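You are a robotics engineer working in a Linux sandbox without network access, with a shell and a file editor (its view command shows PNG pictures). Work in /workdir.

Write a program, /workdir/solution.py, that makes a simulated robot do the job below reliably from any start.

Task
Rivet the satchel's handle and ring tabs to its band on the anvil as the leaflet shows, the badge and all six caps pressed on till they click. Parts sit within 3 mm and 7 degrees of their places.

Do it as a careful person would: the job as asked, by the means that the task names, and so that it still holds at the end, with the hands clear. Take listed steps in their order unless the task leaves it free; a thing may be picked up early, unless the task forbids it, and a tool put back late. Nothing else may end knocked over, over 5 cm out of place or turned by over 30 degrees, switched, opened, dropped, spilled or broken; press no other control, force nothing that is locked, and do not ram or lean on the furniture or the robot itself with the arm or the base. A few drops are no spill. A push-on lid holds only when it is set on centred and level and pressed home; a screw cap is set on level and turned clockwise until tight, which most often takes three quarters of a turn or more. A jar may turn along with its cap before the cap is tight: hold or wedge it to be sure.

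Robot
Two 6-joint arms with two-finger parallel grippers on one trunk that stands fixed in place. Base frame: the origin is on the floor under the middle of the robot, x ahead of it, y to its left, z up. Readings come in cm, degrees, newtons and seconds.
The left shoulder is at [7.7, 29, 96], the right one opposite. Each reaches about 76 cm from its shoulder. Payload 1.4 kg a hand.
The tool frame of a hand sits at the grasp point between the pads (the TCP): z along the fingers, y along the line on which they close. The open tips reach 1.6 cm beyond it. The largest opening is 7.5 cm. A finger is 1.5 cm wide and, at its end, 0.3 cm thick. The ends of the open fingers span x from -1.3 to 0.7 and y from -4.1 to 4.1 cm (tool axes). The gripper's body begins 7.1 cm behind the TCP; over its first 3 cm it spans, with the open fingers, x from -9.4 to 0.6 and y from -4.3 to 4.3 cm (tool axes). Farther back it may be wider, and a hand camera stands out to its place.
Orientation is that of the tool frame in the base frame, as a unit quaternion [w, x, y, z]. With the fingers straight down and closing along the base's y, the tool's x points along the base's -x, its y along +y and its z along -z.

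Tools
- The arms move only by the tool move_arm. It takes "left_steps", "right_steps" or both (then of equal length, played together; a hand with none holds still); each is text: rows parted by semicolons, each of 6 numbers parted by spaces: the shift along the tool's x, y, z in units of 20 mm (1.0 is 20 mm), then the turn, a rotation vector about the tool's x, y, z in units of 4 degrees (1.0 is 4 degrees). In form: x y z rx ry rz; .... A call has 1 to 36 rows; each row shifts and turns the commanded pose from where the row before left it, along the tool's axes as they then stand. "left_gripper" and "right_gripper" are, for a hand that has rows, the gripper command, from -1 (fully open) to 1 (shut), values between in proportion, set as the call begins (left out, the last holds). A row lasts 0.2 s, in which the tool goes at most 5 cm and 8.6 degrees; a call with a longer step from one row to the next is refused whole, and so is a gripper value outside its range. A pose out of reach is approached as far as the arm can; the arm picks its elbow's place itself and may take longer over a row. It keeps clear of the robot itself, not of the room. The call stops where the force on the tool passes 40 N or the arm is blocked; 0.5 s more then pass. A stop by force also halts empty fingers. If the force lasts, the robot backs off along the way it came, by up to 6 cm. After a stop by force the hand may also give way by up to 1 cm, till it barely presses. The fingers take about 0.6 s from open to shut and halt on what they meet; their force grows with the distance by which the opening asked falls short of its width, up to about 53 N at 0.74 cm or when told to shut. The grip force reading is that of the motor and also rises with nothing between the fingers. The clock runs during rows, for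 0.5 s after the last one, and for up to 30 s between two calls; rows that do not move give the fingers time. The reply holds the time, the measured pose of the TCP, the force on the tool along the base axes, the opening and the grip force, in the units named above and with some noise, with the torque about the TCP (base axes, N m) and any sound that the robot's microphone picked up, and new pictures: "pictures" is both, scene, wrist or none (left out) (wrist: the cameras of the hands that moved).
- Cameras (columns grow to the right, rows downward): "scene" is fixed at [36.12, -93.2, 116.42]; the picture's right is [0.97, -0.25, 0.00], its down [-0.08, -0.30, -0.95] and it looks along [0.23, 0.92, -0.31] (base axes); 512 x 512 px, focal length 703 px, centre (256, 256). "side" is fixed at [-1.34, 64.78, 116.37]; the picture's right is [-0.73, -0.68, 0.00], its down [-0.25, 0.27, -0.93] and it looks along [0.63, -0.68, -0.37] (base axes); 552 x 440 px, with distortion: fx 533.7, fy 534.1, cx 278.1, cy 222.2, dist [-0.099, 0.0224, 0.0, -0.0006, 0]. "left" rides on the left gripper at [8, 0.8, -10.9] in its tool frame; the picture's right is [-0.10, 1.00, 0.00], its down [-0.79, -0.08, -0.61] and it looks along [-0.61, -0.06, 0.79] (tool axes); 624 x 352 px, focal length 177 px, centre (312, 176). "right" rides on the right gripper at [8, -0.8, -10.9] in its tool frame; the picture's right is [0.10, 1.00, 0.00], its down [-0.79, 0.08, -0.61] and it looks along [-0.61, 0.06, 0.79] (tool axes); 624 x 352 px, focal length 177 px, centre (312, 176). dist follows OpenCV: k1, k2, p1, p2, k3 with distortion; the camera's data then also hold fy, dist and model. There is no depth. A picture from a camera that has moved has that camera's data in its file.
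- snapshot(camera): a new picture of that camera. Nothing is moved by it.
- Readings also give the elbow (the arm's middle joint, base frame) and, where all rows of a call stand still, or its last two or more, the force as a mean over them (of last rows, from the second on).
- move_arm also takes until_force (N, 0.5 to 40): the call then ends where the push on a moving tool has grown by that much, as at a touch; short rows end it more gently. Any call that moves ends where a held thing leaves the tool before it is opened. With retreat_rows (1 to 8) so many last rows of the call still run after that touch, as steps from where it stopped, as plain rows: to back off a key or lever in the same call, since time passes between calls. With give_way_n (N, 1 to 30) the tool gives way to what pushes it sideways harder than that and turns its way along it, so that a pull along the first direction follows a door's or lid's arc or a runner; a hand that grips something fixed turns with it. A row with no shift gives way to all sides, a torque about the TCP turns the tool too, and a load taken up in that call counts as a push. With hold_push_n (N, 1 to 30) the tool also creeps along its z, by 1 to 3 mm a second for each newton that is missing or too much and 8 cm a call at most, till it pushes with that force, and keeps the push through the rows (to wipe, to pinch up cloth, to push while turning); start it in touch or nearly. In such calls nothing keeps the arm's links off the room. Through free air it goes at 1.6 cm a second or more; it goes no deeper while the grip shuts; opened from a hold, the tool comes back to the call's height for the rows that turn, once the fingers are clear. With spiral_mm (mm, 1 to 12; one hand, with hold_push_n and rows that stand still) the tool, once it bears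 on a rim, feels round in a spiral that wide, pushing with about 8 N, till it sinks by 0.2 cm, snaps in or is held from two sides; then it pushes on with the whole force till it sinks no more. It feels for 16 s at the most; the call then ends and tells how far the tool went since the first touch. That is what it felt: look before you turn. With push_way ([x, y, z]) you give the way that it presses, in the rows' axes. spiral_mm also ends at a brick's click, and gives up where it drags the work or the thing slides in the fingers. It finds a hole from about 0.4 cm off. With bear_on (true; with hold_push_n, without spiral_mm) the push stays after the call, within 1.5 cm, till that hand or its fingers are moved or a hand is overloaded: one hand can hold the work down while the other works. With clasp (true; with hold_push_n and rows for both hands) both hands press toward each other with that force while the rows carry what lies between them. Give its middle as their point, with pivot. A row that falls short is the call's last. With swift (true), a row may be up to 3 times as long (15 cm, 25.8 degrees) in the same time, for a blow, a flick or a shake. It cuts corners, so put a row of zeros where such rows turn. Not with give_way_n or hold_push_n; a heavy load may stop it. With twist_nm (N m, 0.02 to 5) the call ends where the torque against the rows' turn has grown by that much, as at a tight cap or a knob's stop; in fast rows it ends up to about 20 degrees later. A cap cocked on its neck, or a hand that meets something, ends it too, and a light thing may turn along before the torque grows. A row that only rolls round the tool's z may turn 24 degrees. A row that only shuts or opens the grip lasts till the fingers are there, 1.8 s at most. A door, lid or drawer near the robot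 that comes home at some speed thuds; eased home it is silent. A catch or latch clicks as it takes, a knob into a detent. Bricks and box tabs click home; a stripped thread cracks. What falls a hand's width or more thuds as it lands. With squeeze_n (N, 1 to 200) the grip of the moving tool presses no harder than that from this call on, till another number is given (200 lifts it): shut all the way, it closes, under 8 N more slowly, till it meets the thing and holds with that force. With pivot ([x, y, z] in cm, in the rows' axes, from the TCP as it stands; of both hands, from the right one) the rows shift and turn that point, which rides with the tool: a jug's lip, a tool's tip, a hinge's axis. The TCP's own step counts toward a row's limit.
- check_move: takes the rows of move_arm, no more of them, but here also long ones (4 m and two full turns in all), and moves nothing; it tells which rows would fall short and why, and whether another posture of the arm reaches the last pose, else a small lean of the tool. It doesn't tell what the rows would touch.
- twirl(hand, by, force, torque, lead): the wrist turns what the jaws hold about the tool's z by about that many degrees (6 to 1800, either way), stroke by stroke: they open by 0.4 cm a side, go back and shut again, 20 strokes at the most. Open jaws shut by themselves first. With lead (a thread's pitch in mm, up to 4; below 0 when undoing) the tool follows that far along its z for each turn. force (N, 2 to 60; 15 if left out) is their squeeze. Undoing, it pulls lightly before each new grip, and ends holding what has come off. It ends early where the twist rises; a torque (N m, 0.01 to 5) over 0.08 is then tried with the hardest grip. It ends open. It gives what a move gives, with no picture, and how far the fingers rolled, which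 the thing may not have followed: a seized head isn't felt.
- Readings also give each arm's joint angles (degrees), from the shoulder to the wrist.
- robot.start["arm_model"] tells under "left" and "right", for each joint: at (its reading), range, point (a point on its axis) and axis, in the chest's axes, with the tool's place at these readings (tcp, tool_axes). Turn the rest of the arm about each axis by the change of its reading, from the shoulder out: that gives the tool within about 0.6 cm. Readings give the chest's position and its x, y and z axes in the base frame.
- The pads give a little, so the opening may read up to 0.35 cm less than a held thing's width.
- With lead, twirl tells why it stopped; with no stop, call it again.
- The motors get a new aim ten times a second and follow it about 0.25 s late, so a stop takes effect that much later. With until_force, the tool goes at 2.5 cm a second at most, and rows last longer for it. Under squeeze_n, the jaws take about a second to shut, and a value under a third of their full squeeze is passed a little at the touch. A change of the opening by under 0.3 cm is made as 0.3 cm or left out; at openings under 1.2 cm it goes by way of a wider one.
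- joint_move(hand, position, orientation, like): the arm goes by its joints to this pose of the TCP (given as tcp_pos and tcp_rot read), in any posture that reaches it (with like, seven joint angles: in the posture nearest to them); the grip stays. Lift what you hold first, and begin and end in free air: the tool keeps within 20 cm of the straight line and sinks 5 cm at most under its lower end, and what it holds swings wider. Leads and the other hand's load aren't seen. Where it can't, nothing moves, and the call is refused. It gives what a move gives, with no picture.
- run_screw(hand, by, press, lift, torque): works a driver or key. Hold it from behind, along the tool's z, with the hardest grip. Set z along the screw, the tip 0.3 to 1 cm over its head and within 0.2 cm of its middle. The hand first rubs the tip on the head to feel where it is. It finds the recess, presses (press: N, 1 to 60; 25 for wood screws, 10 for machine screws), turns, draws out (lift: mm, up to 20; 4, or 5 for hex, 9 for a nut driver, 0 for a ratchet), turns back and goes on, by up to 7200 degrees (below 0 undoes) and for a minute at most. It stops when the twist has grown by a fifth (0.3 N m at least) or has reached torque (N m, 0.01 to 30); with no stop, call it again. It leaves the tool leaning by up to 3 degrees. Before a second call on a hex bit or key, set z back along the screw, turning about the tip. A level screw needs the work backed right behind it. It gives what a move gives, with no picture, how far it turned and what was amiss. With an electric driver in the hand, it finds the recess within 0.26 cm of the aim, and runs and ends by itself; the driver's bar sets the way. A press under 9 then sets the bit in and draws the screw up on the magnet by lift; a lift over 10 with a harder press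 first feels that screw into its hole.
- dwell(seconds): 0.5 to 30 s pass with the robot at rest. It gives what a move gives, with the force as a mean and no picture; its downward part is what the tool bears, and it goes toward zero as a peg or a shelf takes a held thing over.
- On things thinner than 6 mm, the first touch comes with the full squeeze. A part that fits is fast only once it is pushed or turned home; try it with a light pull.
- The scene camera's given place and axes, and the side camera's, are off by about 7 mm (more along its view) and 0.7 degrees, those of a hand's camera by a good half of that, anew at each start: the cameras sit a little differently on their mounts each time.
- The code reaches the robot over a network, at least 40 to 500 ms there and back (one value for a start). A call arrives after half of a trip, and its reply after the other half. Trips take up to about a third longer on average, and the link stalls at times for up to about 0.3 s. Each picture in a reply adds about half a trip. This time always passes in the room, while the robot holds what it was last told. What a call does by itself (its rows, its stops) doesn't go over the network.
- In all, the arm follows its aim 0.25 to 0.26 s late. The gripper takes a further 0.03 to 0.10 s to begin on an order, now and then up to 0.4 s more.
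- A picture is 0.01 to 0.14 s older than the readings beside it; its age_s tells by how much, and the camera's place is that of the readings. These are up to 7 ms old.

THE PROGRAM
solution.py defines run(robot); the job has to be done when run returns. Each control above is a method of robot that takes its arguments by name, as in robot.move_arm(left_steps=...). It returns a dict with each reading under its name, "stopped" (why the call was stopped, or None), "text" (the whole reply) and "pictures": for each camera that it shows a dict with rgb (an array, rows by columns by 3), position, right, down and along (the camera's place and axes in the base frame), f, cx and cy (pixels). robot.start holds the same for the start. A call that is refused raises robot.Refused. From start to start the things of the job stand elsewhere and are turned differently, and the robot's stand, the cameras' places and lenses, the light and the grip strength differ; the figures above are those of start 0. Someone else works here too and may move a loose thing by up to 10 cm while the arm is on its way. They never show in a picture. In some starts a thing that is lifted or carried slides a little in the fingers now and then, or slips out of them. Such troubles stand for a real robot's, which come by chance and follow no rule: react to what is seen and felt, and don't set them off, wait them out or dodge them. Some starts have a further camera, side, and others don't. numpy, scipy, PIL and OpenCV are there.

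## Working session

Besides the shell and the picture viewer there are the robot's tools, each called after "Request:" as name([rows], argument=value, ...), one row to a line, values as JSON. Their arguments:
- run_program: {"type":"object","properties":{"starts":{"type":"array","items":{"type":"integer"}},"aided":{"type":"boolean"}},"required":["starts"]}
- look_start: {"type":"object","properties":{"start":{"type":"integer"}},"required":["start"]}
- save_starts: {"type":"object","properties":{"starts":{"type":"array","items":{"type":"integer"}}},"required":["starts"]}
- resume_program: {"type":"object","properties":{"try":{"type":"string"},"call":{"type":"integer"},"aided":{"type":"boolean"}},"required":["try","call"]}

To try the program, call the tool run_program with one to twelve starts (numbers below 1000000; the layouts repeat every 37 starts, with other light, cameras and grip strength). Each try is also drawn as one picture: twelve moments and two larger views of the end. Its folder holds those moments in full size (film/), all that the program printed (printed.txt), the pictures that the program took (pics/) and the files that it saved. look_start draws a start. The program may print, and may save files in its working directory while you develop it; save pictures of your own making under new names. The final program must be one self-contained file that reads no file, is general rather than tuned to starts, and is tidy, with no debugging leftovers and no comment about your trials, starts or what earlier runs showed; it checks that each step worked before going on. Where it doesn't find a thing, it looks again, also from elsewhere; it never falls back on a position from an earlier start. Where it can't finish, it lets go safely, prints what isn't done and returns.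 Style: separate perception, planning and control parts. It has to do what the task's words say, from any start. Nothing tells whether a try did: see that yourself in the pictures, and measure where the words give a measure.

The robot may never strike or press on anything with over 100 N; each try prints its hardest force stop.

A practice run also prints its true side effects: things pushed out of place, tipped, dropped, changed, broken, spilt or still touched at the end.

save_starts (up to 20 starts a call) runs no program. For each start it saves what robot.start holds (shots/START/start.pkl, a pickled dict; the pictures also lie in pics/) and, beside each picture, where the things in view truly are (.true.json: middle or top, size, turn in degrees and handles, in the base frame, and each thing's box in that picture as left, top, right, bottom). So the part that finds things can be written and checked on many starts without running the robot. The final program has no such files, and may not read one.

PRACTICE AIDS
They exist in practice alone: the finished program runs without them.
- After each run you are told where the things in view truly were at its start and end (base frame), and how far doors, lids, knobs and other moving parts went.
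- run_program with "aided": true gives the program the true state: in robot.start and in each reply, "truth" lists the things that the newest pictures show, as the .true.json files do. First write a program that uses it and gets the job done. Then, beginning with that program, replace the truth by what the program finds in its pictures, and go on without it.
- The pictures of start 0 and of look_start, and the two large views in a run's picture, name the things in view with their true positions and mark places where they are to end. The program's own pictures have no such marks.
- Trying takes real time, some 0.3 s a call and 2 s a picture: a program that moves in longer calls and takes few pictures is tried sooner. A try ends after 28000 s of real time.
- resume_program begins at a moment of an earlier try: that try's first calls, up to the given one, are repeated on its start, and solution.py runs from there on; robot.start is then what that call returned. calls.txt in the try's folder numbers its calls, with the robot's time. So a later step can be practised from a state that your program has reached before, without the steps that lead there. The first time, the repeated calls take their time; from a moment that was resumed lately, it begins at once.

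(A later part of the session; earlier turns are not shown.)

```bash
cd /workdir && cat src/23_find.py src/24_scene.py src/25_scene.py
```

```text
def ramp(values, low, high):
    return np.clip((values - low) / (high - low), 0, 1)


# How much colours, given by their channels, look like a material, from 0 to 1.
MATERIALS = {
    "light": lambda c: ramp(c("grey"), 0, 1.1),
    "gold": lambda c: ramp(c("gold"), 0.08, 0.3),
    "brown": lambda c: ramp(c("gold"), -0.04, -0.15) * ramp(c("grey"), 0.75, 0.55) * ramp(c("red"), 0.03, 0.1),
    "orange": lambda c: ramp(c("red"), 0.16, 0.22) * ramp(c("grey"), 0.45, 0.65),
    "wood": lambda c: ramp(abs(c("red") - 0.13), 0.1, 0.04) * ramp(c("gold"), -0.15, -0.05),
    "green": lambda c: ramp(c("red"), 0.0, -0.12) * ramp(c("gold"), 0.05, 0.2),
    "grey": lambda c: ramp(abs(c("red")), 0.07, 0.03) * ramp(c("grey"), 0.5, 0.75),
}


class Plan:
    """Looks down on the table: the views are laid out on a level of the bench, in cells of a fixed size."""

    def __init__(self, views, bench, screens=(), cell=0.2, low=(-27, -38), high=(30, 54)):
        self.views, self.bench, self.screens, self.cell, self.mosaics = views, bench, screens, cell, {}
        self.grid = np.stack(np.meshgrid(*(np.arange(a, b, cell) for a, b in zip(low, high))), -1)

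    def mosaic(self, material, height):
        """How much each cell looks like the material. Near views count most, and those hardly in
        which a screen may hide the cell."""
        if (material, height) not in self.mosaics:
            points = apply(self.bench, np.dstack([self.grid, np.full(self.grid.shape[:2], height)]))
            total = weights = 0
            for view in self.views:
                pixels, trust = view.project(points), np.full_like(view.clear, 30)
                for body in self.screens:
                    for piece in body.shape.solids:
                        fill(trust, view.project(apply(body.pose, piece.corners)))
                weight = sample(view.clear * trust, pixels, cv2.INTER_NEAREST) * norm(points - view.camera[:3, 3]) ** -3.0
                total = total + weight * MATERIALS[material](functools.partial(channel, view.values("rgb", pixels)))
                weights = weights + weight
            self.mosaics[material, height] = (total / np.maximum(weights, 1e-9)).astype(np.float32)
        return self.mosaics[material, height]

    def peaks(self, material, height, least):
        """The places at this height that look more like the material than those round them, the best first."""
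        likeness = cv2.GaussianBlur(self.mosaic(material, height), (0, 0), 0.8)
        tops = (likeness == cv2.dilate(likeness, np.ones((7, 7)))) & (likeness > least)
        cells = self.grid[tops][np.argsort(-likeness[tops])]
        return apply(self.bench, prism(cells, height))

    def kernel(self, yaw, inside, reach):
        """A patch turned by yaw that averages over the cells where inside(along, across) holds."""
        ticks = np.arange(-int(reach / self.cell), int(reach / self.cell) + 1) * self.cell
        turned = (ticks + 1j * ticks[:, None]) * np.exp(-1j * np.radians(yaw))
        patch = inside(turned.real, turned.imag).astype(np.float32)
        return patch / patch.sum()

    def search(self, shape, level, count, known, stands=()):
        """The best (score, pose) pairs for a shape on this level, beside the known bodies and over the stands."""
        terms, yaws, reach = PATTERNS[shape]
        best, best_yaws = -np.inf, 0
        for yaw in yaws:
            scores = sum(weight * cv2.filter2D(self.mosaic(material, level + height), -1, self.kernel(yaw, inside, reach),
                                               borderType=cv2.BORDER_REPLICATE) for weight, material, height, inside in terms)
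            best, best_yaws = np.maximum(best, scores), np.where(scores > best, yaw, best_yaws)
        taken = np.zeros(self.grid.shape[:2], np.uint8)
        for body in known:
            for piece in body.shape.solids:
                corners = apply(inverse(self.bench) @ body.pose, piece.corners)
                fill(taken, (corners[:, :2] - self.grid[0, 0]) / self.cell)
        best, found = best - cv2.dilate(taken, np.ones((9, 9))), []
        for stand in stands:
            best -= norm(self.grid - apply(inverse(self.bench), stand.place)[:2]) > stand.shape.radius
        for _ in range(count):
            cell = np.unravel_index(best.argmax(), best.shape)
            found.append((best[cell], self.bench @ pose((*self.grid[cell], level), best_yaws[cell] * Z)))
            best[norm(self.grid - self.grid[cell]) < 2.5] = -np.inf
        return found


def box(half_length, half_width, x=0.0, y=0.0):
    return lambda along, across: (abs(along - x) < half_length) & (abs(across - y) < half_width)


def rim(inner, outer):
    return lambda along, across: box(*outer)(along, across) & ~box(*inner)(along, across)


def mirrored(inside):
    return lambda along, across: inside(abs(along), abs(across))


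def round_posts(inner, outer):
    def inside(along, across):
        distance = np.hypot(abs(along[..., None] - POST_PLACES).min(-1), across)
        return (inner <= distance) & (distance < outer)
    return inside


# What each kind of thing looks like from above: its terms, each a weight, a material, a height
# and a region; the yaws at which it may stand; and how far the terms reach.
PATTERNS = {
    ANVIL: ([(1, "light", 2.6, box(13.5, 0.9)), (-2, "light", 0.8, rim((14.2, 1.3), (15, 2.9))),
             (1, "light", 0.8, rim((15.3, 3.3), (16.3, 4.3)))], np.arange(20, 161, 2), 17),
    BLOCK: ([(1, "wood", 1.2, box(5.8, 7.8)), (-1, "wood", 1.2, rim((6.3, 8.3), (8, 10)))], np.arange(0, 180, 3), 13),
    BAND: ([(1, "orange", 0.3, box(14, 1.8)), (-1, "orange", 0.3, rim((14.4, 2.2), (15.6, 3.2)))],
           np.arange(-90, 90, 2), 16),
    STRIP: ([(-1, "light", 0.15, round_posts(0, 0.25)), (1, "light", 0.15, round_posts(0.45, 1.0)),
             (0.4, "grey", 0.15, box(13, 1.2)), (-0.3, "grey", 0.15, mirrored(box(8, 0.3, 0, 1.9)))],
            np.arange(-90, 90, 1.5), 14),
    HANDLE: ([(0.7, "brown", 0.3, mirrored(box(2.2, 1.0, 8.2))), (0.3, "brown", 4.6, box(2, 0.6)),
              (-0.7, "brown", 0.3, mirrored(lambda a, b: (a > 7) & rim((10.9, 1.5), (11.8, 2.4))(a, b)))],
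             np.arange(0, 180, 3), 12.5),
    TAB: ([(0.6, "brown", 0.3, box(0.9, 0.9, 0.1)), (0.3, "gold", 2.7, box(0.2, 0.7, 1.6)),
           (0.3, "gold", 1.4, lambda a, b: box(0.2, 0.2, 1.6, 1.35)(a, abs(b))),
           (-0.6, "brown", 0.3, lambda a, b: (a < 0.8) & rim((1.2, 1.3), (1.8, 1.9))(a, b))], np.arange(0, 360, 10), 2.7),
    BADGE: ([(0.5, "green", 0.75, box(0.55, 0.25)), (0.5, "gold", 0.6, mirrored(box(0.3, 0.35, 1.4))),
             (-0.5, "gold", 0.6, rim((2.1, 1.1), (2.5, 1.7)))], np.arange(0, 180, 7.5), 3.1),
}


def refine(body, views, blockers=(), reaches=(3, 2, 1.5)):
    """Fits the body's pose to its outlines; returns the share of them that was found in place."""
    for reach in reaches:
        sightings = [trace(view, body, reach, blockers) for view in views]
        adjust(sightings, [body], tolerance=reach / 2.5)
    return match_of(sightings)


def refine_from(starts, body, views, blockers, spread, enough=0.75):
    """Fits the body's pose from each of the starts until one matches well; keeps the best."""
    best = (-1, None)
    for start in starts:
        body.pose = start
        body.expect(spread)
        best = max(best, (refine(body, views, blockers, (4, 3, 2, 1.5, 1.5)), body.pose), key=lambda pair: pair[0])
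        if best[0] > enough:
            break
    body.pose = best[1]
    return best[0]


def likely_poses(body, views, blockers, poses, axes, count=3):
    """Yields those of the poses, each shifted by up to 1.2 cm along two axes, that suit the views best."""
    shifts = np.array(list(itertools.product(np.arange(-12, 13) / 10, repeat=2))) @ axes
    scores, shown = np.zeros((2, len(poses), len(shifts)))
    for view in views:
        placed = outer_frame(view, body)
        inward = inverse(view.camera) @ placed @ inverse(body.pose)
        offsets = shifts @ inward[:3, :3].T
        for look, points, _, normals in outline_samples(view, body, blockers, spacing=2 + body.shape.radius / 4):
            steps = normals * np.maximum(0.06 * view.scale(apply(placed, points)), 1)[:, None]
            for k, each in enumerate(poses):
                pixels = view.pixels(apply(inward @ each, points) + offsets[:, None])
                inside, outside = (view.values(look.channel, pixels + k * steps, look.stitched) for k in (-1, 1))
                clear = sample(view.clear, pixels, cv2.INTER_NEAREST)
                scores[k] += np.sum(np.sqrt(ramp(contrast(look, inside, outside), 0.02, 0.3)) * clear, 1)
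                shown[k] += clear.sum(1)
    scores = scores / np.maximum(shown, 0.7 * shown.max() + 1) - 0.03 * norm(shifts)
    for _ in range(count):
        k, j = np.unravel_index(scores.argmax(), scores.shape)
        scores[max(k - 2, 0):k + 3, norm(shifts - shifts[j]) < 0.35] = -np.inf
        yield shifted(poses[k], shifts[j])


def refit(body, match_at, poses, axes, views, blockers, doubt):
    """Fits the body's pose from where it was, or from a likely pose if that matches better by
    more than the doubt; returns the match."""
    start = body.pose
    fits = [(match_at(start), body.pose)]
    if fits[0][0] < 1 - doubt:
        body.pose = start
        fits += [(match_at(each), body.pose) for each in list(likely_poses(body, views[:2], blockers, poses, axes))]
    match, body.pose = max(fits, key=lambda fit: fit[0] + doubt * (fit is fits[0]))
    body.fits = [round(float(f[0]), 2) for f in fits]  #D
    return match


def refind(body, views, blockers):
    """Fits the pose of a standing part anew, also if it has been nudged; returns how well that matches."""
    spins = body.shape in ROUND and tilt_of(body.pose) % 140 < 40
    sweep = 0 if spins else min(50 / body.shape.radius, 20)

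    def match_at(start):
        body.pose = start
        body.expect((0.15, 0.15, 0.02, 0, 0, sweep / 6))
        match = refine(body, views, blockers, (4, 3, 2, 1.5))
        return min(match, 0.2 + least_match([trace(view, body, 1.5, blockers) for view in views], body))

    poses = [nudged(body.pose, np.r_[0 * Z, turn * Z]) for turn in np.unique(np.linspace(-sweep, sweep, 15))]
    return refit(body, match_at, poses, np.array([X, Y]), views, blockers, 0.1)


PINCH = pose((0.1, 0, FINGER_END - 0.6))  # about where the pads hold a part


def track_shutting(body, view, blockers):
    """Fits the pose of a part that the fingers have just pushed into line, and that still stands."""
    if body.shape in ROUND:
        body.expect((0.1, 0.03, 0.06, 1, 2, 0))
    else:
        up = view.fingers[2, :3]
        ahead = unit(np.cross(Y, up))
        body.expect((0.1, 0.05, 0.01, 3 if body.shape in TALL else 0.3, 0.05, 1),
                    frame(PINCH[:3, 3], ahead, np.cross(up, ahead), up))
    refine(body, [view], blockers, (6, 4, 3, 2, 1.5) if body.shape in TALL else (3, 2, 1.5))


def track(body, view, blockers):
    """Fits the pose of a held part, also if it has slid between the fingers."""
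    def match_at(start):
        body.pose = start
        body.expect((0.1, 0.03, 0.06, 1, 2, 0) if body.shape in ROUND else
                    (0.04, 0.02, 0.02, 1.5 if body.shape in TALL else 0.3, 1.5, 0.3), None if body.shape in ROUND else PINCH)
        return refine(body, [view], blockers, (3, 2, 1.5))

    if body.shape in ROUND:
        start, match = body.pose, match_of([trace(view, body, 1.5, blockers)])
        body.fits = [round(float(match), 2), round(float(match_at(start)), 2)]  #D
        if match_at(start) < max(match + 0.3, 0.75):
            body.pose = start
        return
    turns = np.linspace(-1, 1, 21) * min(130 / body.shape.radius, 30)
    poses = [PINCH @ pose(turn=turn * Y) @ inverse(PINCH) @ body.pose for turn in turns]
    refit(body, match_at, poses, np.array([X, Z]), [view], blockers, 0.25)


def best_views(views, place, blockers, count, radius=0.55):
    """The views that show most of a small thing at this place, and largest."""
    probes = place + radius * np.array([X, -X, Y, -Y, Z, 0 * Z])
    merits = [np.mean(view.shows(probes) & ~hidden(view, probes, blockers)) ** 3 * view.scale(place)
              if view.shows(place) else 0 for view in views]
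    return [views[i] for i in np.argsort(merits)[::-1][:count] if merits[i] > 0.3 * max(merits)]


def gold_match(body, views):
    """How well a gold body's silhouette explains the gold round it, from 1 down."""
    misfit = total = 1e-6
    bores = []
    for view in views:
        middle = apply(body.pose, body.shape.middle)
        half = int(1.25 * view.scale(middle) * norm(view.rays(view.project(middle))) + 3)
        corner = np.round(view.project(middle)) - half
        drawn = np.zeros((8 * half, 8 * half), np.uint8)
        for piece in body.shape.solids:
            fill(drawn, (view.project(apply(body.pose, piece.corners)) - corner + 0.5) * 4 - 0.5, 255)
        drawn = cv2.resize(drawn.astype(np.float32) / 255, None, None, 0.25, 0.25, cv2.INTER_AREA)
        drawn = cv2.GaussianBlur(drawn, (0, 0), 0.8)
        pixels = np.dstack(np.meshgrid(*[np.arange(2 * half)] * 2)) + corner
        usable = sample(view.clear, pixels) * (cv2.dilate(drawn, np.ones((5, 5))) > 0.02)
        gold = np.clip((view.values("gold", pixels) - 0.05) / 0.38, 0, 1)
        misfit, total = misfit + np.sum(usable * (gold - drawn) ** 2), total + np.sum(usable * drawn ** 2)
        if body.shape is CAP and unit(view.camera[:3, 3] - body.place) @ body.pose[:3, 2] < -0.4:
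            face = apply(body.pose, np.vstack([prism(circle(0.44), 0), prism(circle(0.06), 0)]))
            ring, bore = view.values("grey", view.project(face)).reshape(2, -1).mean(1)
            bores.append(0.4 * ((ring - bore) / max(ring, 0.1) - 0.12))
    return 1 - misfit / total + np.sum(bores) / len(views)


# Each way that a post or cap can rest: the turn of its axis from upright, the height of its
# origin, and the point of its axis that looks like its middle.
RESTS = [(POST, 0, 0.0, 0.45), (POST, 106, 0.53, 0.5), (CAP, 0, 0.0, 0.45), (CAP, 90, 0.6, 0.45),
         (CAP, 180, 0.95, 0.45)]


def identify(place, level, views, blockers, rests=RESTS):
    """The post or cap, resting on this level, that best explains the gold at this place."""
    best = (-np.inf, None)
    for shape, tilt, height, middle in rests:
        options = []
        for yaw in np.arange(0, 360, 22.5) if tilt % 180 else [0]:
            guess = pose(turn=yaw * Z) @ pose(turn=tilt * Y)
            guess[:3, 3] = *(place - middle * guess[:3, 2])[:2], level + height
            options.append(Body(shape, guess, (1, 1, 0.03, 0, 0, 20 * (tilt % 180 > 0))))
        body = max(options, key=lambda option: gold_match(option, views))
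        refine(body, views, blockers, (2, 1.5, 1.5))
        best = max(best, (gold_match(body, views) - 0.015 * (tilt > 0), body), key=lambda pair: pair[0])
    return best


def reidentify(body, views, blockers):
    """What a post or cap turns out to be in these views, and how well that explains them."""
    level = apply(body.pose, body.shape.corners)[:, 2].min()
    return identify(triangulate(views, np.r_[apply(body.pose, 0.45 * Z)[:2], level + 0.45]), level, views, blockers)


def level_at(place, supports):
    """The height of the top of whatever lies under this place."""
    level = TABLE
    for body in supports:
        inward = inverse(body.pose)
        for piece in body.shape.solids:
            start, end = apply(inward, [(*place[:2], TABLE + 10), (*place[:2], TABLE)])
            level = max(level, TABLE + 10 * (1 - piece.crossed(start, end[None], 0)[0]))
    return TABLE + ANVIL_PLATE if abs(level - TABLE - 0.58) < 0.05 else level


def find_rivets(plan, supports, blockers, known):
    """The posts and caps that the plan shows besides the known ones, the surest first."""
    found = {}
    for height in (0, 1.0, 2.1, 2.85):
        for place in plan.peaks("gold", height + 0.45, 0.22):
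            level = level_at(place, supports)
            place[2] = level + 0.45
            if abs(level - TABLE - height) > 0.45 or any(
                    body.shape.distance(apply(inverse(body.pose), [place])) < 0.35 for body in (*found, *known, *blockers)):
                continue
            seeing = best_views(plan.views, place, blockers, 6)
            if len(seeing) > 1:
                place = triangulate(seeing, place)
                if np.percentile([view.values("gold", view.project(place)) for view in seeing], 30) > 0.14:
                    score, body = identify(place, level, seeing, blockers)
                    if score > 0.6 and all(norm(body.place - other.place) > 0.7 for other in (*found, *known)):
                        found[body] = score
                    else: print('  no rivet', place.round(1), round(float(score), 2))  #D
    print('rivets', [describe((q, b)) for b, q in found.items()])  #D
    return sorted(found, key=found.get, reverse=True)


def triangulate(views, place):
    """Moves a place on its level to the middle of the gold that the views show round it."""
    ticks = np.linspace(-0.8, 0.8, 17)
    around = np.dstack([*np.meshgrid(ticks, ticks), np.zeros((17, 17))]).reshape(-1, 3)
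    for _ in range(2):
        gold = np.mean([np.clip(view.values("gold", view.project(place + around)), 0, 0.4)
                        for view in views], 0)
        weight = np.maximum(gold - 0.5 * gold.max(), 0) + 1e-9
        place = place + weight @ around / weight.sum()
    return place




def fit_fingers(eye, views):
    """Finds where the fingers are in the camera's axes, from their dark outlines."""
    fingers = Body(None, np.eye(4), [0.4] * 3 + [0.25] * 3)
    fingers.holder = eye
    for reach in (10, 6, 3, 2, 1.5):
        sightings = []
        for view in views:
            view.clear = np.ones_like(view.clear)
            fingers.shape = Shape("fingers", [Piece(solid, DARK) for solid in finger_solids(view.opening)[:4]])
            sightings.append(trace(view, fingers, reach))
            sightings[-1].noise = np.where(sightings[-1].points[:, 2] > -3, sightings[-1].noise, np.inf)
        adjust(sightings, [fingers], tolerance=reach / 2.5)
    eye.grip = eye.grip @ fingers.pose
    for view in views:
        view.update()
        view.balance()


class Scene:
    """What is known to be where: fixtures, loose parts, and the parts already in their places."""

    def __init__(self):
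        self.anvil = None
        self.fixtures, self.loose, self.placed = [], [], []
        self.hints = []  # places where a missing part may be

    @property
    def bench(self):
        """The frame of the table: under the anvil's middle, x away from the front edge, y along the anvil."""
        return self.anvil.pose @ pose(turn=-90 * Z)

    def bodies(self, *excepted):
        return [body for body in self.fixtures + self.loose + self.placed if body not in excepted]

    def standing(self, *excepted):
        return [body for body in self.bodies(*excepted) if body.holder is None]

    def supports(self):
        """The things on which a small part may lie."""
        return [self.anvil] + [body for body in self.standing() if body.shape in (BLOCK, RACK, STRIP, BAND)]

    def top(self):
        return max(apply(body.pose, body.shape.corners)[:, 2].max() for body in self.standing())

    def count(self, *shapes):
        return sum(body.shape in shapes for body in self.loose + self.placed)

    def forget(self, body):
        for bodies in (self.loose, self.placed):
            if body in bodies:
                bodies.remove(body)

    def on_anvil(self, along=0.0, height=0.0, yaw=0.0):
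        return self.anvil.pose @ pose((along, 0, ANVIL_TOP + height), yaw * Z)


class Watch:
    """The views of one approach, fitted together with everything that they show."""

    def __init__(self, scene, unsure=()):
        self.scene, self.views, self.sightings = scene, [], []
        self.free = scene.standing(scene.anvil, *unsure)
        for body in self.free:
            body.expect((0.12, 0.12, 0, 0, 0, 0 if body.shape in ROUND else 0.4))

    def add(self, view):
        blockers = self.scene.bodies()
        shown = [self.scene.anvil] + [
            body for body in self.free if body.holder is None and (
                body.shape.radius > 5 or view.shows(body.place) and view.scale(body.place) > 5.5)]
        self.views.append(view)
        for reach in (3, 2, 1.5):
            fresh = [trace(view, body, reach, blockers) for body in shown]
            fresh = [s for s in fresh if np.isfinite(s.noise).sum() > max(0.4 * len(s.points), 2)]
            shown = [sighting.body for sighting in fresh]
            seen = [body for body in self.free if any(s.body is body for s in self.sightings + fresh)]
            adjust(self.sightings + fresh, seen, self.views, tolerance=reach / 2.5)
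        self.sightings += fresh
        for body in seen:
            if body not in self.scene.placed:
                body.pose = body.guess
        return view
```

```bash
cd /workdir && cat src/26_survey.py src/30_plan.py
```

```text
FLAT = (1, 1, 0, 0, 0, 4)  # the spread of a thing that stands on a known level

# How many there are of each of the larger parts, and the levels on which to look for them.
LARGE_PARTS = {BAND: (1, (RACK_TOP, 0)), STRIP: (1, (RACK_TOP, 0)), HANDLE: (1, (0,)),
               BADGE: (1, (STAND_TOP, 0)), TAB: (2, (0, BLOCK_TOP))}
HOLDERS = {BAND: RACK, STRIP: RACK, BADGE: STAND, TAB: BLOCK}

# The least sum of pattern score and outline match at which a thing counts as found.
MERITS = {ANVIL: 1.0, BLOCK: 1.2, BAND: 1.3, STRIP: 1.1, HANDLE: 1.0, BADGE: 1.3, TAB: 1.1}


def find_large(plan, shape, levels, scene):
    """The thing of this shape that the plan shows best, besides the known ones; None if there is none."""
    known = [body for body in scene.loose + scene.placed if body.holder is None]
    stands = [body for body in scene.fixtures if body.shape is HOLDERS.get(shape)]
    for level in levels:
        merits = {}
        for score, guess in plan.search(shape, level, 3, known, stands * (level > 0)):
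            if score > 0.2:
                body = Body(shape, guess, FLAT)
                merits[body] = score + refine(body, plan.views, scene.bodies(), (4, 3, 2))
        print('  cand', shape.name, level, [(b.place[:2].round(), round(float(m), 2)) for b, m in merits.items()])  #D
        if merits and max(merits.values()) > MERITS[shape]:
            return max(merits, key=merits.get)
        scene.hints += [body.place for body in merits if merits[body] > MERITS[shape] - 0.15]
    return None


def find_stand(body, views, scene):
    """Adds the rack or stand on which a part was found, if it is not known yet."""
    shape, height, sides = {BADGE: (STAND, STAND_TOP, [0]), BAND: (RACK, RACK_TOP, [-3.25, 3.25])}[body.shape]
    if body.place[2] > TABLE + 1 and all(other.shape is not shape for other in scene.fixtures):
        stands = [Body(shape, body.pose @ pose((0, side, -height)), FLAT) for side in sides]
        scene.fixtures.append(max(stands, key=lambda stand: refine(stand, views, scene.bodies(), (4, 3, 2))))


def find_missing_parts(scene, plan):
    for shape, (count, levels) in LARGE_PARTS.items():
        for _ in range(count - scene.count(shape)):
            for body in filter(None, [find_large(plan, shape, levels, scene)]):
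                scene.loose.append(body)
                if shape in (BADGE, BAND):
                    find_stand(body, plan.views, scene)


def find_missing_rivets(scene, plan):
    missing = 2 * len(POST_PLACES) - scene.count(*ROUND)
    if missing > 0:
        known = [body for body in scene.standing() if body.shape in ROUND]
        blockers = [body for body in scene.standing() if body.shape not in ROUND]
        scene.loose += find_rivets(plan, scene.supports(), blockers, known)[:missing]


def calibrate_on(bodies, views, blockers, reaches, marks=(), spots=()):
    """Fits the eyes' errors, the views and the bodies together."""
    eyes = list({view.eye: 0 for view in views})
    for reach in reaches:
        outlines = [trace(view, body, reach, blockers, noise=1) for view in views for body in bodies
                    if body.shape.radius > 5 or view.shows(body.place) and view.scale(body.place) > 6]
        adjust([*spots, *outlines], [*bodies, *marks], views, eyes, tolerance=reach / 3)


def read_scene(views):
    """Calibrates the eyes on the views of a first survey, and finds the larger things on the table."""
    scene = Scene()
    for eye in {view.eye: 0 for view in views}:
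        fit_fingers(eye, [view for view in views if view.eye is eye])
    marks, spots = calibrate_on_spots(views)
    scene.anvil = find_large(Plan(views, pose(TABLE * Z), (), 0.25, (22, -36), (76, 42)), ANVIL, [0], scene)
    if scene.anvil is None:
        raise Trouble("the anvil is not to be seen")
    scene.fixtures.append(scene.anvil)
    for view in views:
        view.eye.bench = scene.bench
        view.balance()
    calibrate_on([scene.anvil], views, [], (3, 2, 1.5), marks, spots)
    plan = Plan(views, scene.bench, [scene.anvil])
    scene.fixtures += filter(None, [find_large(plan, BLOCK, [0], scene)])
    find_missing_parts(scene, plan)
    calibrate_on([body for body in scene.bodies() if body.shape.radius > 5 and body.shape is not RACK],
                 views, scene.bodies(), (2, 1.5), marks, spots)
    for body in scene.loose:
        refine(body, views, scene.bodies(), (2, 1.5))
    return scene


def recalibrate(scene, views):
    """Improves the eyes' errors with everything that has been found since the first survey."""
    bodies = [body for body in scene.bodies() if body.shape not in (RACK, STAND) and tilt_of(body.pose) < 5]
    for body in bodies:
        body.expect((1, 1, 0, 0, 0, 0 if body.shape in ROUND else 4))
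    calibrate_on(bodies, views, scene.bodies(), (2, 1.5))


def take_stock(scene, views):
    """Looks in the views for all the parts that are missing."""
    scene.hints = []
    if views:
        plan = Plan(views, scene.bench, [scene.anvil, *scene.placed])
        find_missing_parts(scene, plan)
        find_missing_rivets(scene, plan)


# How far a part that was put in its place may be from there: across, up and tilted.
LEEWAY = {POST: (0.25, 0.3, 8.5), CAP: (0.25, 0.2, 14), BADGE: (0.16, 0.2, 12), TAB: (0.25, 0.3, 7),
          STRIP: (0.5, 0.55, 8), BAND: (0.4, 0.45, 6), HANDLE: (0.4, 0.45, 6)}
YAW_LEEWAY = 4.5


def measure(body, home, views, blockers):
    """Fits the pose of a part that should be at home; tells whether it is there at all."""
    tilt = {POST: 15, CAP: 10, BADGE: 10, TAB: 5}.get(body.shape, 3)
    spread = (0.3, 0.3, 0.1 if body.shape is POST else 0.3, tilt, tilt, 0 if body.shape in ROUND else tilt)
    match = refine_from([shifted(home, height * Z) for height in (0, 0.5, 1.0)], body, views, blockers, spread, 0.6)
    body.match = match  #D
    return match > 0.4


def sits_well(body, home, ends):
    """Whether a part is near enough to its home, also at these ends of it."""
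    across, up, tilt = LEEWAY[body.shape]
    misses = apply(body.pose, ends) - apply(home, ends)
    return (norm(misses[:, :2]).max() < across and misses[:, 2].max() < up and tilt_of(body.pose) < tilt
            and (body.shape in ROUND or abs(twist_between(home, body.pose)[5]) < YAW_LEEWAY))


def measure_level(body, home, views, blockers):
    """Fits the pose of a part that is known to have the height and tilt of its home; returns the match."""
    body.pose = levelled(body.pose, home)
    body.expect((0.2, 0.2, 0, 0, 0, 0 if body.shape in ROUND else 2))
    return refine(body, views, blockers, (2, 1.5))


# =============================================================================================
# Planning
# =============================================================================================

TIP_CORNERS = np.array([-0.52, 0.7])  # the x of the two corners of a finger's tip
ALL_ROUND = range(0, 360, 15)

# The places from which the right hand surveys the table, each with its yaw, tilt and lean; the
# left hand takes their mirror images.
TOUR = [((30, -20, 96), 20, 0, 0), ((40, -10, 92), 10, 0, 0), ((48, -13, 89), 20, 14, 0), ((42, -10, 87), 70, 5, 0),
        ((43, -28, 88), 75, 5, 0), ((36, -18, 90), 30, 0, 24), ((36, -16, 89), 20, 0, -24), ((38, -17, 88), -45, 0, 0),
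        ((26, -12, 88), 0, -8, 0), ((28, -30, 88), -10, 0, 0)]
PARKED = ((24, -42, 98), -20, 0, 0)


def station(eye, place, yaw, tilt, lean):
    """A pose that is given for the right hand, for this eye's hand."""
    side = eye.kinematics.sign
    return pointing(np.multiply(place, (1, side, 1)), yaw * side, tilt, lean * side)


class Slot:
    """The place of one part: along the anvil, above its top, and the slots on whose parts it is
    centred. The badge and the caps stand proud of their places until they are pressed."""

    def __init__(self, shape, along, height, yaws, anchors=()):
        self.shape, self.along, self.yaws, self.anchors = shape, along, yaws, anchors
        self.proud = {BADGE: 0.14, CAP: 0.15}.get(shape, 0)
        self.height = height + self.proud
        self.ends = np.outer((-1, 1), X) * {STRIP: 12.1, BAND: 12.1, HANDLE: 9.6, BADGE: 1.1}.get(shape, 0)
        self.part, self.done = None, False

    def __str__(self):
        return "the %s at %.1f cm from the anvil's middle" % (self.shape.name, self.along)

    def goals(self, scene):
        return [scene.on_anvil(self.along, self.height, yaw) for yaw in self.yaws]

    def home(self, scene, near):
        """The goal that is turned most like a given pose, centred on the anchors as they stand."""
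        goal = max(self.goals(scene), key=lambda goal: goal[:3, 0] @ near[:3, 0])
        if not self.anchors:
            return goal
        offsets = np.array([slot.part.place - scene.on_anvil(slot.along)[:3, 3] for slot in self.anchors])
        levers = np.array([slot.along - self.along for slot in self.anchors])
        turn = np.degrees(levers @ offsets @ scene.anvil.pose[:3, 1] / max(levers @ levers, 1))
        return nudged(goal, np.r_[offsets.mean(0)[:2], 0, 0, 0, turn])


def leaflet_steps():
    """The slots in the order of the leaflet; those of one list are checked together."""
    posts = [Slot(POST, along, -DIMPLE_DEPTH, ALL_ROUND) for along in POST_PLACES]
    on_band = STRIP_THICKNESS + BAND_THICKNESS
    band = Slot(BAND, 0, STRIP_THICKNESS, (0, 180), posts)
    singles = [Slot(STRIP, 0, 0, (0, 180), posts), band, Slot(BADGE, 0, on_band, (0, 180), [band]),
               Slot(TAB, POST_PLACES[5], on_band, [0], posts[5:]), Slot(TAB, POST_PLACES[0], on_band, [180], posts[:1]),
               Slot(HANDLE, 0, on_band, (0, 180), posts[1:5]),
               *(Slot(CAP, post.along, on_band + FOOT_THICKNESS, ALL_ROUND, [post]) for post in posts[::-1])]
    return [posts[:2:-1], posts[:3], *([slot] for slot in singles)]


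class Grasp:
    """A pose of the fingers on a part, the width that they hold, and how far they open for it."""

    def __init__(self, fingers, width, opening, cost=0.0):
        self.fingers, self.width, self.opening, self.cost = fingers, width, opening, cost
        self.point_in_part = apply(fingers, FINGER_END * Z)


def pinch(point, yaw, tilt, pad_x, pad_height=0.0, lean=0.0):
    """The pose of fingers that have this point of their pads at the given point."""
    return pointing(point, yaw, tilt, lean) @ pose((-pad_x, 0, pad_height - FINGER_END))


def corner_drop(pad_x, tilt):
    """How far the lowest corner of tilted fingertips is below this point of their ends."""
    return np.max((TIP_CORNERS - pad_x) * np.sin(np.radians(tilt)))


def pinch_down_to(level, along, yaw, tilt, lean=0.0, pad_x=None):
    """The pose of fingers whose lowest corner is on this level, beside the given x."""
    pad_x = np.interp(tilt, (-15, 5), (0.0, 0.35)) if pad_x is None else pad_x
    return pinch((along, 0, level + corner_drop(pad_x, tilt)), yaw, tilt, pad_x, 0, lean)


def tilt_cost(tilt):
    return ((tilt - 5) / 30) ** 2 + max(tilt - 45, -20 - tilt, 0) / 3


@functools.cache
def grasps_of(shape):
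    """The ways to hold a part for putting it in its place."""
    tilts = np.r_[-34, -30:51:5, 53]
    if shape is POST:
        return [Grasp(pinch_down_to(level, 0, yaw, tilt), 0.36, 1.8, cost + tilt_cost(tilt))
                for yaw in ALL_ROUND for tilt in tilts for level, cost in ((0.75, 0), (1.05, 5))]
    if shape is CAP:
        return ([Grasp(pinch_down_to(0.14, 0, yaw, tilt), 1.14, 2.3, tilt_cost(tilt))
                 for yaw in ALL_ROUND for tilt in tilts]
                + [Grasp(pinch_down_to(0.1, 0, yaw, tilt, 0, pad_x), 1.14, 1.9, 3 + tilt_cost(tilt))
                   for yaw in ALL_ROUND for tilt, pad_x in ((20, -0.4), (30, -0.15), (40, 0.05))])
    if shape in (STRIP, BAND):
        width = np.ptp(shape.corners[:, 1])
        return [Grasp(pinch_down_to(-0.45 - 0.03 * abs(lean), along, yaw, tilt, lean), width, width + 1.4,
                      tilt_cost(tilt) + (along / 5) ** 2 + abs(lean) / 2)
                for yaw in (0, 180) for tilt in tilts[4:-1] for along in np.arange(-11, 11.1) for lean in (0, -7, 7, -14, 14)]
    if shape is HANDLE:
        return [Grasp(pinch((0, 0, 4.46), yaw, tilt, 0, 0.9, lean), 1.72, 3.6, tilt_cost(tilt) + (lean / 20) ** 2)
                for yaw in (0, 180) for tilt in tilts for lean in np.arange(-60, 61, 7.5)]
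    if shape is TAB:
        return ([Grasp(pinch((RING, 0, 1.7), yaw, tilt, 0.1), 0.34, 1.8, tilt_cost(tilt))
                 for yaw in (-90, 90) for tilt in tilts]
                + [Grasp(pinch_down_to(0.45, RING, yaw, tilt), 3.0, 4.4, 1 + tilt_cost(tilt))
                   for yaw in (0, 180) for tilt in tilts])
    return [Grasp(pinch_down_to(0.08, 0, yaw, tilt), width, width + 1.4, cost + tilt_cost(tilt))
            for yaws, width, cost in (((0, 180), 1.76, 0), ((-90, 90), 3.92, 3)) for yaw in yaws for tilt in tilts]


def fallen_grasps(body, turns=(-90, 90)):
    """The ways to hold a fallen post or cap by its head; unless other turns are given, across the
    head, for turning it about its y axis."""
    middle = apply(body.pose, (0, 0, POST_HEAD / 2 if body.shape is POST else 0.42))
    rise = middle[2] - max(apply(body.pose, body.shape.corners)[:, 2].min(), TABLE) - 0.12
    grasps = []
    for yaw, tilt in itertools.product(heading(body.pose[:3, 1]) + np.array(turns), range(-27, 52, 6)):
        pad_x = np.interp(tilt, (-27, 45), (0.05, 0.3))
        pad_height = (rise - corner_drop(pad_x, tilt)) / np.cos(np.radians(tilt))
        grasps.append(Grasp(inverse(body.pose) @ pinch(middle, yaw, tilt, pad_x, pad_height), 1.12, 2.4))
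    return grasps


@functools.cache
def pushes_on(shape):
    """The ways to set the fingertips on the top of a part."""
    top = shape.corners[:, 2].max() * Z
    return [Grasp(pinch(top, yaw, tilt, np.interp(tilt, (4, 16), (0.1, 0.6))), 0.3, 0.3, (tilt / 10) ** 2)
            for yaw in ALL_ROUND for tilt in range(0, 49, 4)]


def clearance(shape, placed, obstacles):
    """The least gap between a shape at a pose and the obstacles, up to 1.5 cm."""
    edges = apply(placed, shape.edges)
    gap = 1.5
    for body in obstacles:
        near = edges[norm(edges - apply(body.pose, body.shape.middle)) < body.shape.radius + 1.5]
        if len(near):
            gap = min(gap, body.shape.distance(apply(inverse(body.pose), near)),
                      shape.distance(apply(inverse(placed) @ body.pose, body.shape.edges)))
    return gap


def clearance_above(shape, placed, obstacles):
    """As clearance, also on the way down to that pose."""
    return min(clearance(shape, shifted(placed, rise * Z), obstacles) for rise in (0, 1.3, 3))


class Transfer:
    """One carry of a part: the hand, its grasp, and the poses at which it takes and leaves the part."""

    def __init__(self, eye, grasp, start, goal, cost):
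        self.eye, self.grasp, self.start, self.goal, self.cost = eye, grasp, start, goal, cost


class Planner:
    """Chooses hands, grasps, stopovers and viewpoints that suit the arms and keep clear of things."""

    FRONT, BACK, LEFT = -20, 19, 34  # how far the table is free, in the frame of the bench

    def __init__(self, scene, eyes):
        self.scene, self.eyes = scene, eyes

    def strain(self, eye, fingers):
        """How awkward each of these poses is for the arm; infinite where it is out of reach."""
        kinematics = eye.kinematics
        cost = 0
        for rise in (0, 2.5):
            joints = kinematics.joints(shifted(fingers, rise * Z - eye.errors[16:])) - eye.errors[:6]
            room = kinematics.margins(joints) - [5, 5, 7, 4, 4, 4]
            tight = np.maximum(1 - room / [15, 15, 49, 15, 15, 15], 0) ** 2 @ [1, 1, 3.8, 1, 1, 1]
            folded = np.sum(np.maximum((joints[..., [0, 2]] - [60, 135]) / 12, 0) ** 2, -1)
            gap = kinematics.trunk_gap(shifted(fingers, rise * Z))
            near_trunk = 4 * np.maximum(1 - gap / 4, 0) ** 2
            cost = cost + np.where((room.min(-1) > 0) & (gap > 0.5), tight + folded + near_trunk, np.inf)
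        corners = gripper(2.0).outermost
        fingers = inverse(self.scene.bench) @ fingers
        x, y, z = np.moveaxis(fingers[..., :3, :3] @ corners.T + fingers[..., :3, 3:], -2, 0)
        cost += 2 * np.maximum(x - self.BACK - 0.3 * z, 0).max(-1) + 0.2 * np.maximum(y - self.LEFT - z, 0).max(-1)
        return np.where(np.all(z > np.interp(FINGER_END - corners[:, 2], (0, 6), (0.06, 0.45)), -1), cost, np.inf)

    def strains(self, eye, places, holds, place_costs=0):
        """The strain of each hold on a part at each of these poses."""
        strains = np.reshape([self.strain(eye, place @ holds) for place in places], (len(places), len(holds)))
        return strains + np.reshape(place_costs, (-1, 1))

    def transfers(self, start, goals, grasps, obstacles, goal_costs=0):
        """Yields the ways to carry a part from start to one of the goals, about the best first."""
        crowdings = {}

        def crowding(fingers, opening):
            key = opening, fingers.round(2).tobytes()
            if key not in crowdings:
                gap = clearance_above(gripper(round(opening, 1)), fingers, obstacles)
                crowdings[key] = 6 * max(1 - gap / 0.6, 0) ** 2 + 20 * (gap < 0.02) if gap > -0.15 else np.inf
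            return crowdings[key]

        @functools.cache
        def blindness(eye, grasp):
            cameras = [shifted(start @ grasp.fingers @ inverse(eye.grip), rise * Z)[:3, 3] for rise in (1.2, 3)]
            spot = apply(start, [grasp.point_in_part])
            return sum(3 * any(body.shape.hides(body.pose, camera, spot, 0.3)[0] for body in obstacles
                               if body.shape in (HANDLE, TAB, ANVIL, BADGE, BAND, STRIP)) for camera in cameras)

        options = []
        holds = np.array([grasp.fingers for grasp in grasps])
        for eye in self.eyes:
            costs = self.strain(eye, start @ holds) + [grasp.cost for grasp in grasps]
            usable = np.flatnonzero(np.isfinite(costs))
            costs = costs[usable] + self.strains(eye, goals, holds[usable], goal_costs)
            options += [(costs[k, j], eye, grasps[usable[j]], goals[k]) for k, j in np.argwhere(np.isfinite(costs))]
        options.sort(key=lambda option: option[0])
        waiting = []
        for cost, eye, grasp, goal in options:
            while waiting and waiting[-1].cost <= cost:
                yield waiting.pop()
            cost += crowding(start @ grasp.fingers, grasp.opening)
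            if np.isfinite(cost):
                cost += crowding(goal @ grasp.fingers, grasp.width + 0.3) + blindness(eye, grasp)
            if np.isfinite(cost):
                waiting = sorted([*waiting, Transfer(eye, grasp, start, goal, cost)], key=lambda transfer: -transfer.cost)
        yield from reversed(waiting)

    def prospects(self, starts, goals, grasps, goal_costs=0):
        """The cost of the best transfer from each of the starts, leaving obstacles aside."""
        holds = np.array([grasp.fingers for grasp in grasps])
        return np.min([(self.strains(eye, starts, holds) + [grasp.cost for grasp in grasps]
                        + self.strains(eye, goals, holds, goal_costs).min(0, initial=np.inf)).min(1)
                       for eye in self.eyes], 0)

    def free_spots(self, body, count=6):
        """Places on the bare table in front of the anvil, apart from each other, with the most room round them."""
        spots = apply(self.scene.bench, [(-x, y, 0) for x in range(6, 17, 2) for y in range(-18, 19, 2)])
        others = np.vstack([apply(other.pose, other.shape.edges) for other in self.scene.standing(body)])
        room = np.array([min(norm((others - spot)[:, :2]).min(), 6) for spot in spots]) - 0.01 * norm(spots - body.place)
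        chosen = []
        for _ in range(count):
            chosen.append(spots[room.argmax()])
            room[norm(spots - chosen[-1]) < 7] = -np.inf
        return chosen

    def rests(self, body, tilts=(0,), drops=(0,)):
        """Poses in which a part can be let go, and their costs: on the bare table or, for the long
        flat parts, across the block, where their ends can be taken again."""
        poses, costs = [], []
        blocks = [other for other in self.scene.fixtures if other.shape is BLOCK and body.shape in (STRIP, BAND)]
        others = self.scene.standing(body, *blocks)
        flats = ([block.pose @ pose((0, y, BLOCK_TOP), yaw * Z)
                  for block in blocks for y in (0, -4, 4) for yaw in (0, -15, 15, 180, 165, 195)]
                 or [pose(spot, yaw * Z) for spot in self.free_spots(body) for yaw in ALL_ROUND])
        for flat in flats:
            front = apply(inverse(self.scene.bench) @ flat, body.shape.corners)[:, 0].min()
            gap = clearance(body.shape, flat, others)
            if gap > 0.15 if blocks else gap > 1.0 and front > self.FRONT:
                for tilt, drop in itertools.product(tilts, drops):
                    turn = pose(turn=tilt * Y)
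                    poses.append(flat @ shifted(turn, (drop - apply(turn, body.shape.corners)[:, 2].min()) * Z))
                    costs.append(((tilt - min(tilts)) / 18) ** 2 + 3 * drop)
        return poses, costs

    def deliveries(self, body, goals):
        """Yields the ways to carry an upright part straight to one of the goals."""
        return self.transfers(body.pose, goals, grasps_of(body.shape), self.scene.standing(body))

    def stopovers(self, body, goals):
        """Yields the ways to carry a part to a place from which it gets to one of the goals more easily."""
        rests, _ = self.rests(body)
        grasps = grasps_of(body.shape)
        return self.transfers(body.pose, rests, grasps, self.scene.standing(body), self.prospects(rests, goals, grasps))

    def returns(self, body, start, grasps):
        """Yields the ways to put a part back where it came from, or else on the bare table."""
        rests, costs = self.rests(body)
        return self.transfers(start, [body.berth, *rests], grasps, self.scene.standing(body), [-3, *costs])

    def rightings(self, body):
        """Yields the ways to turn a fallen post or cap onto its base or, if it stands on its top,
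        onto its side; after them the ways to lay it where that can be done."""
        tilt, obstacles = tilt_of(body.pose), self.scene.standing(body)
        rests, costs = self.rests(body, (96, 102, 108, 114) if tilt > 140 else (0, 12, 24, 34), (0.05, 0.2, 0.35))
        spins = [Body(body.shape, body.pose @ pose(turn=spin * Z)) for spin in (range(0, 360, 30) if tilt > 170 else [0])]
        yield from heapq.merge(*(self.transfers(spun.pose, rests, fallen_grasps(spun), obstacles, costs) for spun in spins),
                               key=lambda transfer: transfer.cost)
        layings, _ = self.rests(body, [tilt], [0.05])
        grasps = fallen_grasps(body, (-90, 90, 0, 180) if body.shape is CAP else (-90, 90, -70, 70, -110, 110))
        prospects = self.prospects(layings, rests, fallen_grasps(body), costs)
        yield from self.transfers(body.pose, layings, grasps, obstacles, prospects)

    def in_the_way(self):
        """The loose parts that the band would cover or touch on the anvil."""
        inward = inverse(self.scene.anvil.pose)
        return [body for body in self.scene.loose if body.shape in (CAP, TAB)
                and np.all(abs(apply(inward @ body.pose, body.shape.edges))[:, :2] < (15.5, 3.0), 1).any()]

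    def sweep_places(self):
        """Places from whose near views the whole table round the anvil is seen."""
        return [apply(self.scene.bench, (x, y, 0)) for x, y in (
            (-12, 22), (10, 22), (10, 8), (-12, 8), (-12, -8), (10, -8), (10, -24), (-12, -24))]

    def lookout(self, place):
        """The point over a place at which to look so that the hand keeps above whatever may be there."""
        height = 1.5 if self.scene.count(HANDLE) else 5.5
        return np.r_[place[:2], max(TABLE + height, level_at(place, self.scene.supports()) + 0.5)]

    def view_poses(self, eye, place, apart_from, extra_cost):
        """Yields poses from which a camera sees a place closely, and from other sides than the given views."""
        stances = list(itertools.product(ALL_ROUND, range(-20, 51, 10), (1.5, 3.5, 6), (0, 4)))
        poses = np.array([pose(place, yaw * Z) @ pointing((beyond, 0, 4.6 - 0.02 * tilt + rise), 0, tilt)
                          for yaw, tilt, beyond, rise in stances])
        cameras = poses @ inverse(eye.grip)
        sights = place - cameras[:, :3, 3]
        costs = extra_cost + self.strain(eye, poses) + (norm(sights) / 9) ** 2 + 4 * unit(sights)[:, 2] ** 2
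        costs += [0.3 * max(-tilt, tilt - 40, 0) for _, tilt, _, _ in stances]
        costs[dot(unit(sights), cameras[:, :3, 2]) < 0.82] = np.inf
        for view in apart_from:
            costs += 8 * np.maximum(unit(sights * [1, 1, 0]) @ unit((place - view.camera[:3, 3]) * [1, 1, 0]), 0) ** 2
        obstacles = self.scene.standing()
        for k in np.argsort(costs):
            if np.isfinite(costs[k]) and clearance_above(LOOKING_HAND, poses[k], obstacles) > 1.2:
                yield costs[k], eye, poses[k]
```

```bash
cd /workdir && cat src/40_arm.py
```

```text
# =============================================================================================
# Control
# =============================================================================================


class Arm:
    """Moves one arm. Targets are true poses of the fingers; the aim is what the motors are told."""

    COMPLIANCE = np.array([0.65, 0.65, 0.67, 4.9, 4.7, 4.7])  # degrees per N m
    BACKLASH = np.array([0.11, 0, 0, 0, 0, 0])  # of the joints that no weight holds to one side

    def __init__(self, robot, hand):
        self.robot, self.hand = robot, hand
        self.eye = Eye(hand, robot.start)
        self.kinematics = self.eye.kinematics
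        self.drift = np.zeros(6)  # the slack of the joints in the latest picture
        self.joints = self.kinematics.joints(read_tool(robot.start, hand))
        self.snaps = 0
        self.note(robot.start)
        self.aim = self.kinematics.tool(self.joints)

    def note(self, reply):
        self.reply = reply
        motors = self.kinematics.joints(read_tool(reply, self.hand))
        self.eye.lash = np.clip(self.joints - motors, -self.BACKLASH, self.BACKLASH)
        self.joints = motors + self.eye.lash
        self.opening = reply[self.hand + "_grip_width"]
        self.force = np.array(reply.get(self.hand + "_mean force", reply[self.hand + "_ft_force"]))
        self.snaps += any(line.startswith("heard") and ("snap" in line or "click" in line)
                          for line in reply.get("text", "").splitlines())

    @property
    def fingers(self):
        return self.eye.fingers(self.joints + self.drift)

    def command(self, target):
        """The aim at which an arm without friction would have its fingers at the target."""
        return self.kinematics.tool(self.eye.joints_for(target) - self.drift)

    def row(self, aim):
        """The row that takes the aim there, rounded as the robot rounds it."""
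        step = inverse(self.aim) @ aim
        shift, turn = step[:3, 3].round(2), turn_of(step).round(2)
        if max(norm(shift), norm(turn)) < 0.025:
            return "0 0 0 0 0 0"
        self.aim = self.aim @ pose(shift, turn)
        return " ".join("%g" % value for value in np.r_[shift / 2, turn / 4])

    def play(self, aims, rest=2, opening=None, look=False, **options):
        """Plays the aims, one a row, and rests for some rows; tells whether all were played."""
        aims = [*aims, *[aims[-1] if aims else self.aim] * rest]
        if opening is not None:
            options[self.hand + "_gripper"] = float(np.clip(1 - opening / 3.75, -1, 1))
        for first in range(0, len(aims), 36):
            if look and first + 36 >= len(aims):
                options["pictures"] = "wrist"
            start = self.aim
            options[self.hand + "_steps"] = ";".join(self.row(aim) for aim in aims[first:first + 36])
            try:
                self.note(self.robot.move_arm(**options))
            except self.robot.Refused as refusal:
                self.aim = start
                raise Trouble("a move was refused: %s" % refusal)
            if self.reply["stopped"] or "out of reach" in self.reply["text"]:
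                self.follow()
                return False
        return True

    def follow(self, gain=1.0):
        """Counts the aim as being where the arm is, so that later moves make up for its lag."""
        self.aim = nudged(self.aim, gain * twist_between(self.aim, self.kinematics.tool(self.joints)))

    def line(self, start, end, pace=1.0):
        """Aims that lead from start to end in a straight line; pace is in cm a row."""
        twist = twist_between(start, end)
        count = int(max(norm(twist[:3]) / pace, norm(twist[3:]) / 7.5)) + 1
        return [nudged(start, twist * (k + 1) / count) for k in range(count)]

    def raised(self, aim, floor, corners):
        """The aim lifted until these corners of the tool frame are above the floor, drawn in if
        that is out of reach, and kept off the trunk."""
        lowest = apply(self.eye.fingers(self.kinematics.joints(aim)), corners)[:, 2].min()
        aim = shifted(aim, max(floor - lowest, 0) * Z)
        inward = unit((self.kinematics.base - aim[:3, 3]) * [1, 1, 0])
        for _ in range(40):
            if self.kinematics.joints(aim)[2] < 30:
                aim = shifted(aim, 0.25 * inward)
            elif self.kinematics.trunk_gap(aim) < 2:
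                aim = shifted(aim, (0.25, 0, 0.15))
            else:
                break
        return aim

    def route(self, start, end, floor, corners):
        """Aims that lead up, across with all joints turning evenly, and down."""
        twist = twist_between(start, end)
        if norm(twist[:2]) < 1.5 and norm(twist[3:]) < 8:
            return self.line(start, end)
        first, last = self.kinematics.joints(start), self.kinematics.joints(end)
        count = int(max(norm(twist[:3]) / 3, norm(twist[3:]) / 6, abs(last - first).max() / 6)) + 2
        across = [self.raised(self.kinematics.tool(joints), floor, corners) for joints in np.linspace(first, last, count)]
        aims = self.line(start, across[0], 2.0) + across[:1]
        for aim in across[1:] + across[-1:]:
            aims += self.line(aims[-1], aim, 4.5)
        return aims + self.line(aims[-1], end, 1.5)

    def travel(self, target, floor, corners, **options):
        """Goes to the target by way of the floor; the fingers open or shut only once they are up there."""
        up = self.raised(self.aim, floor, corners)
        if abs(options.get("opening", self.opening) - self.opening) > 0.5 and up[2, 3] > self.aim[2, 3] + 1:
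            self.play(self.line(self.aim, up, 2.0), rest=0)
        if not self.play(self.route(self.aim, self.command(target), floor, corners), **options):
            print('TRAVEL', said(self))  #D
            raise Trouble("the %s arm was stopped on its way" % self.hand)

    def can_travel(self, targets, floor, corners):
        """Whether the robot would let the arm travel to these targets, one after the other."""
        start, rows = self.aim, []
        for target in targets:
            aims = self.route(self.aim, self.command(target), floor, corners)
            rows += [self.row(aims[k]) for k in np.unique(np.linspace(0, len(aims) - 1, 14).round().astype(int))]
        self.aim = start
        text = self.robot.check_move(**{self.hand + "_steps": ";".join(rows)})["text"]
        if "short" in text: print('  refused', self.hand, text[:150])  #D
        return "short" not in text

    def reach(self, target, gain=0.0, pace=0.5, **options):
        """Goes straight to the target, making up for this share of the present lag."""
        self.follow(gain)
        return self.play(self.line(self.aim, self.command(target), pace), **options)

    def settle(self, target, across, height=0.08, tries=8):
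        """Shifts about until the fingertips are near their place at the target, or meet something;
        returns how far they are from there."""
        for attempt in range(tries + 1):
            error = apply(self.fingers, FINGER_END * Z) - apply(target, FINGER_END * Z)
            slack = 1 + 0.1 * attempt
            near = norm(error[:2]) < across * slack and abs(error[2]) < height * slack
            if near or attempt == tries or norm(self.force) > 7:
                return norm(error)
            self.reach(target, 0.5)

    def lift(self, height, **options):
        return self.play(self.line(self.aim, shifted(self.aim, height * Z), 0.5), **options)

    def grip(self, opening, squeeze=200, **options):
        """Shuts or opens the fingers and gives them time."""
        self.play([], rest=8 if opening == 0 else 4, opening=opening, squeeze_n=squeeze, **options)

    def pushing(self, target, point, force):
        """The aim at which the fingers stay at the target while they push down on a point."""
        joints = self.eye.joints_for(target) - self.drift
        _, axes, pivots = self.kinematics.chain(joints)
        torques = np.cross(axes, point - self.eye.errors[16:] - pivots) @ (-0.01 * force * Z)
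        return self.kinematics.tool(joints + self.COMPLIANCE * torques)

    def touch(self, target, point, force, clear=0.3, **options):
        """Hops onto the target and leans lightly on a point there. The aim hops much higher than
        the fingers do, as friction holds them back both ways. Tells whether that went smoothly."""
        top, above, down = (self.command(shifted(target, height * Z)) for height in (clear + 1.1, clear, 0))
        rise = shifted(self.aim, max(top[2, 3] - self.aim[2, 3], 0) * Z)
        return self.play([*self.line(self.aim, rise, 0.8), *self.line(rise, top, 0.5), *self.line(top, above, 0.6),
                          *self.line(above, down, 0.2), *self.line(down, self.pushing(target, point, force), 0.3)],
                         **options)

    def press(self, target, point, force):
        """Leans on a point, pushes briefly with this force and eases off; tells whether it snapped."""
        snaps, aims = self.snaps, [self.aim]
        for each in (*np.arange(3, min(force, 20), 3), force, force, force / 2, force / 4, 2):
            aims += self.line(aims[-1], self.pushing(target, point, each), 3.5)
        self.play(aims[1:], squeeze_n=200)
        print('   press', force, self.fingers[:3, 3] - target[:3, 3], self.force, said(self))  #D
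        return self.snaps > snaps

    def allow_for(self, error):
        """Makes later moves end less far by this twist, as far as it is level and small."""
        limits = np.array([0.2, 0.2, 0, 0, 0, 0.6])
        self.aim = nudged(self.aim, np.clip(error, -limits, limits))

    def view(self):
        if self.hand not in self.reply["pictures"]:
            self.play([], rest=1, look=True)
        return View(self.eye, self.reply)
```

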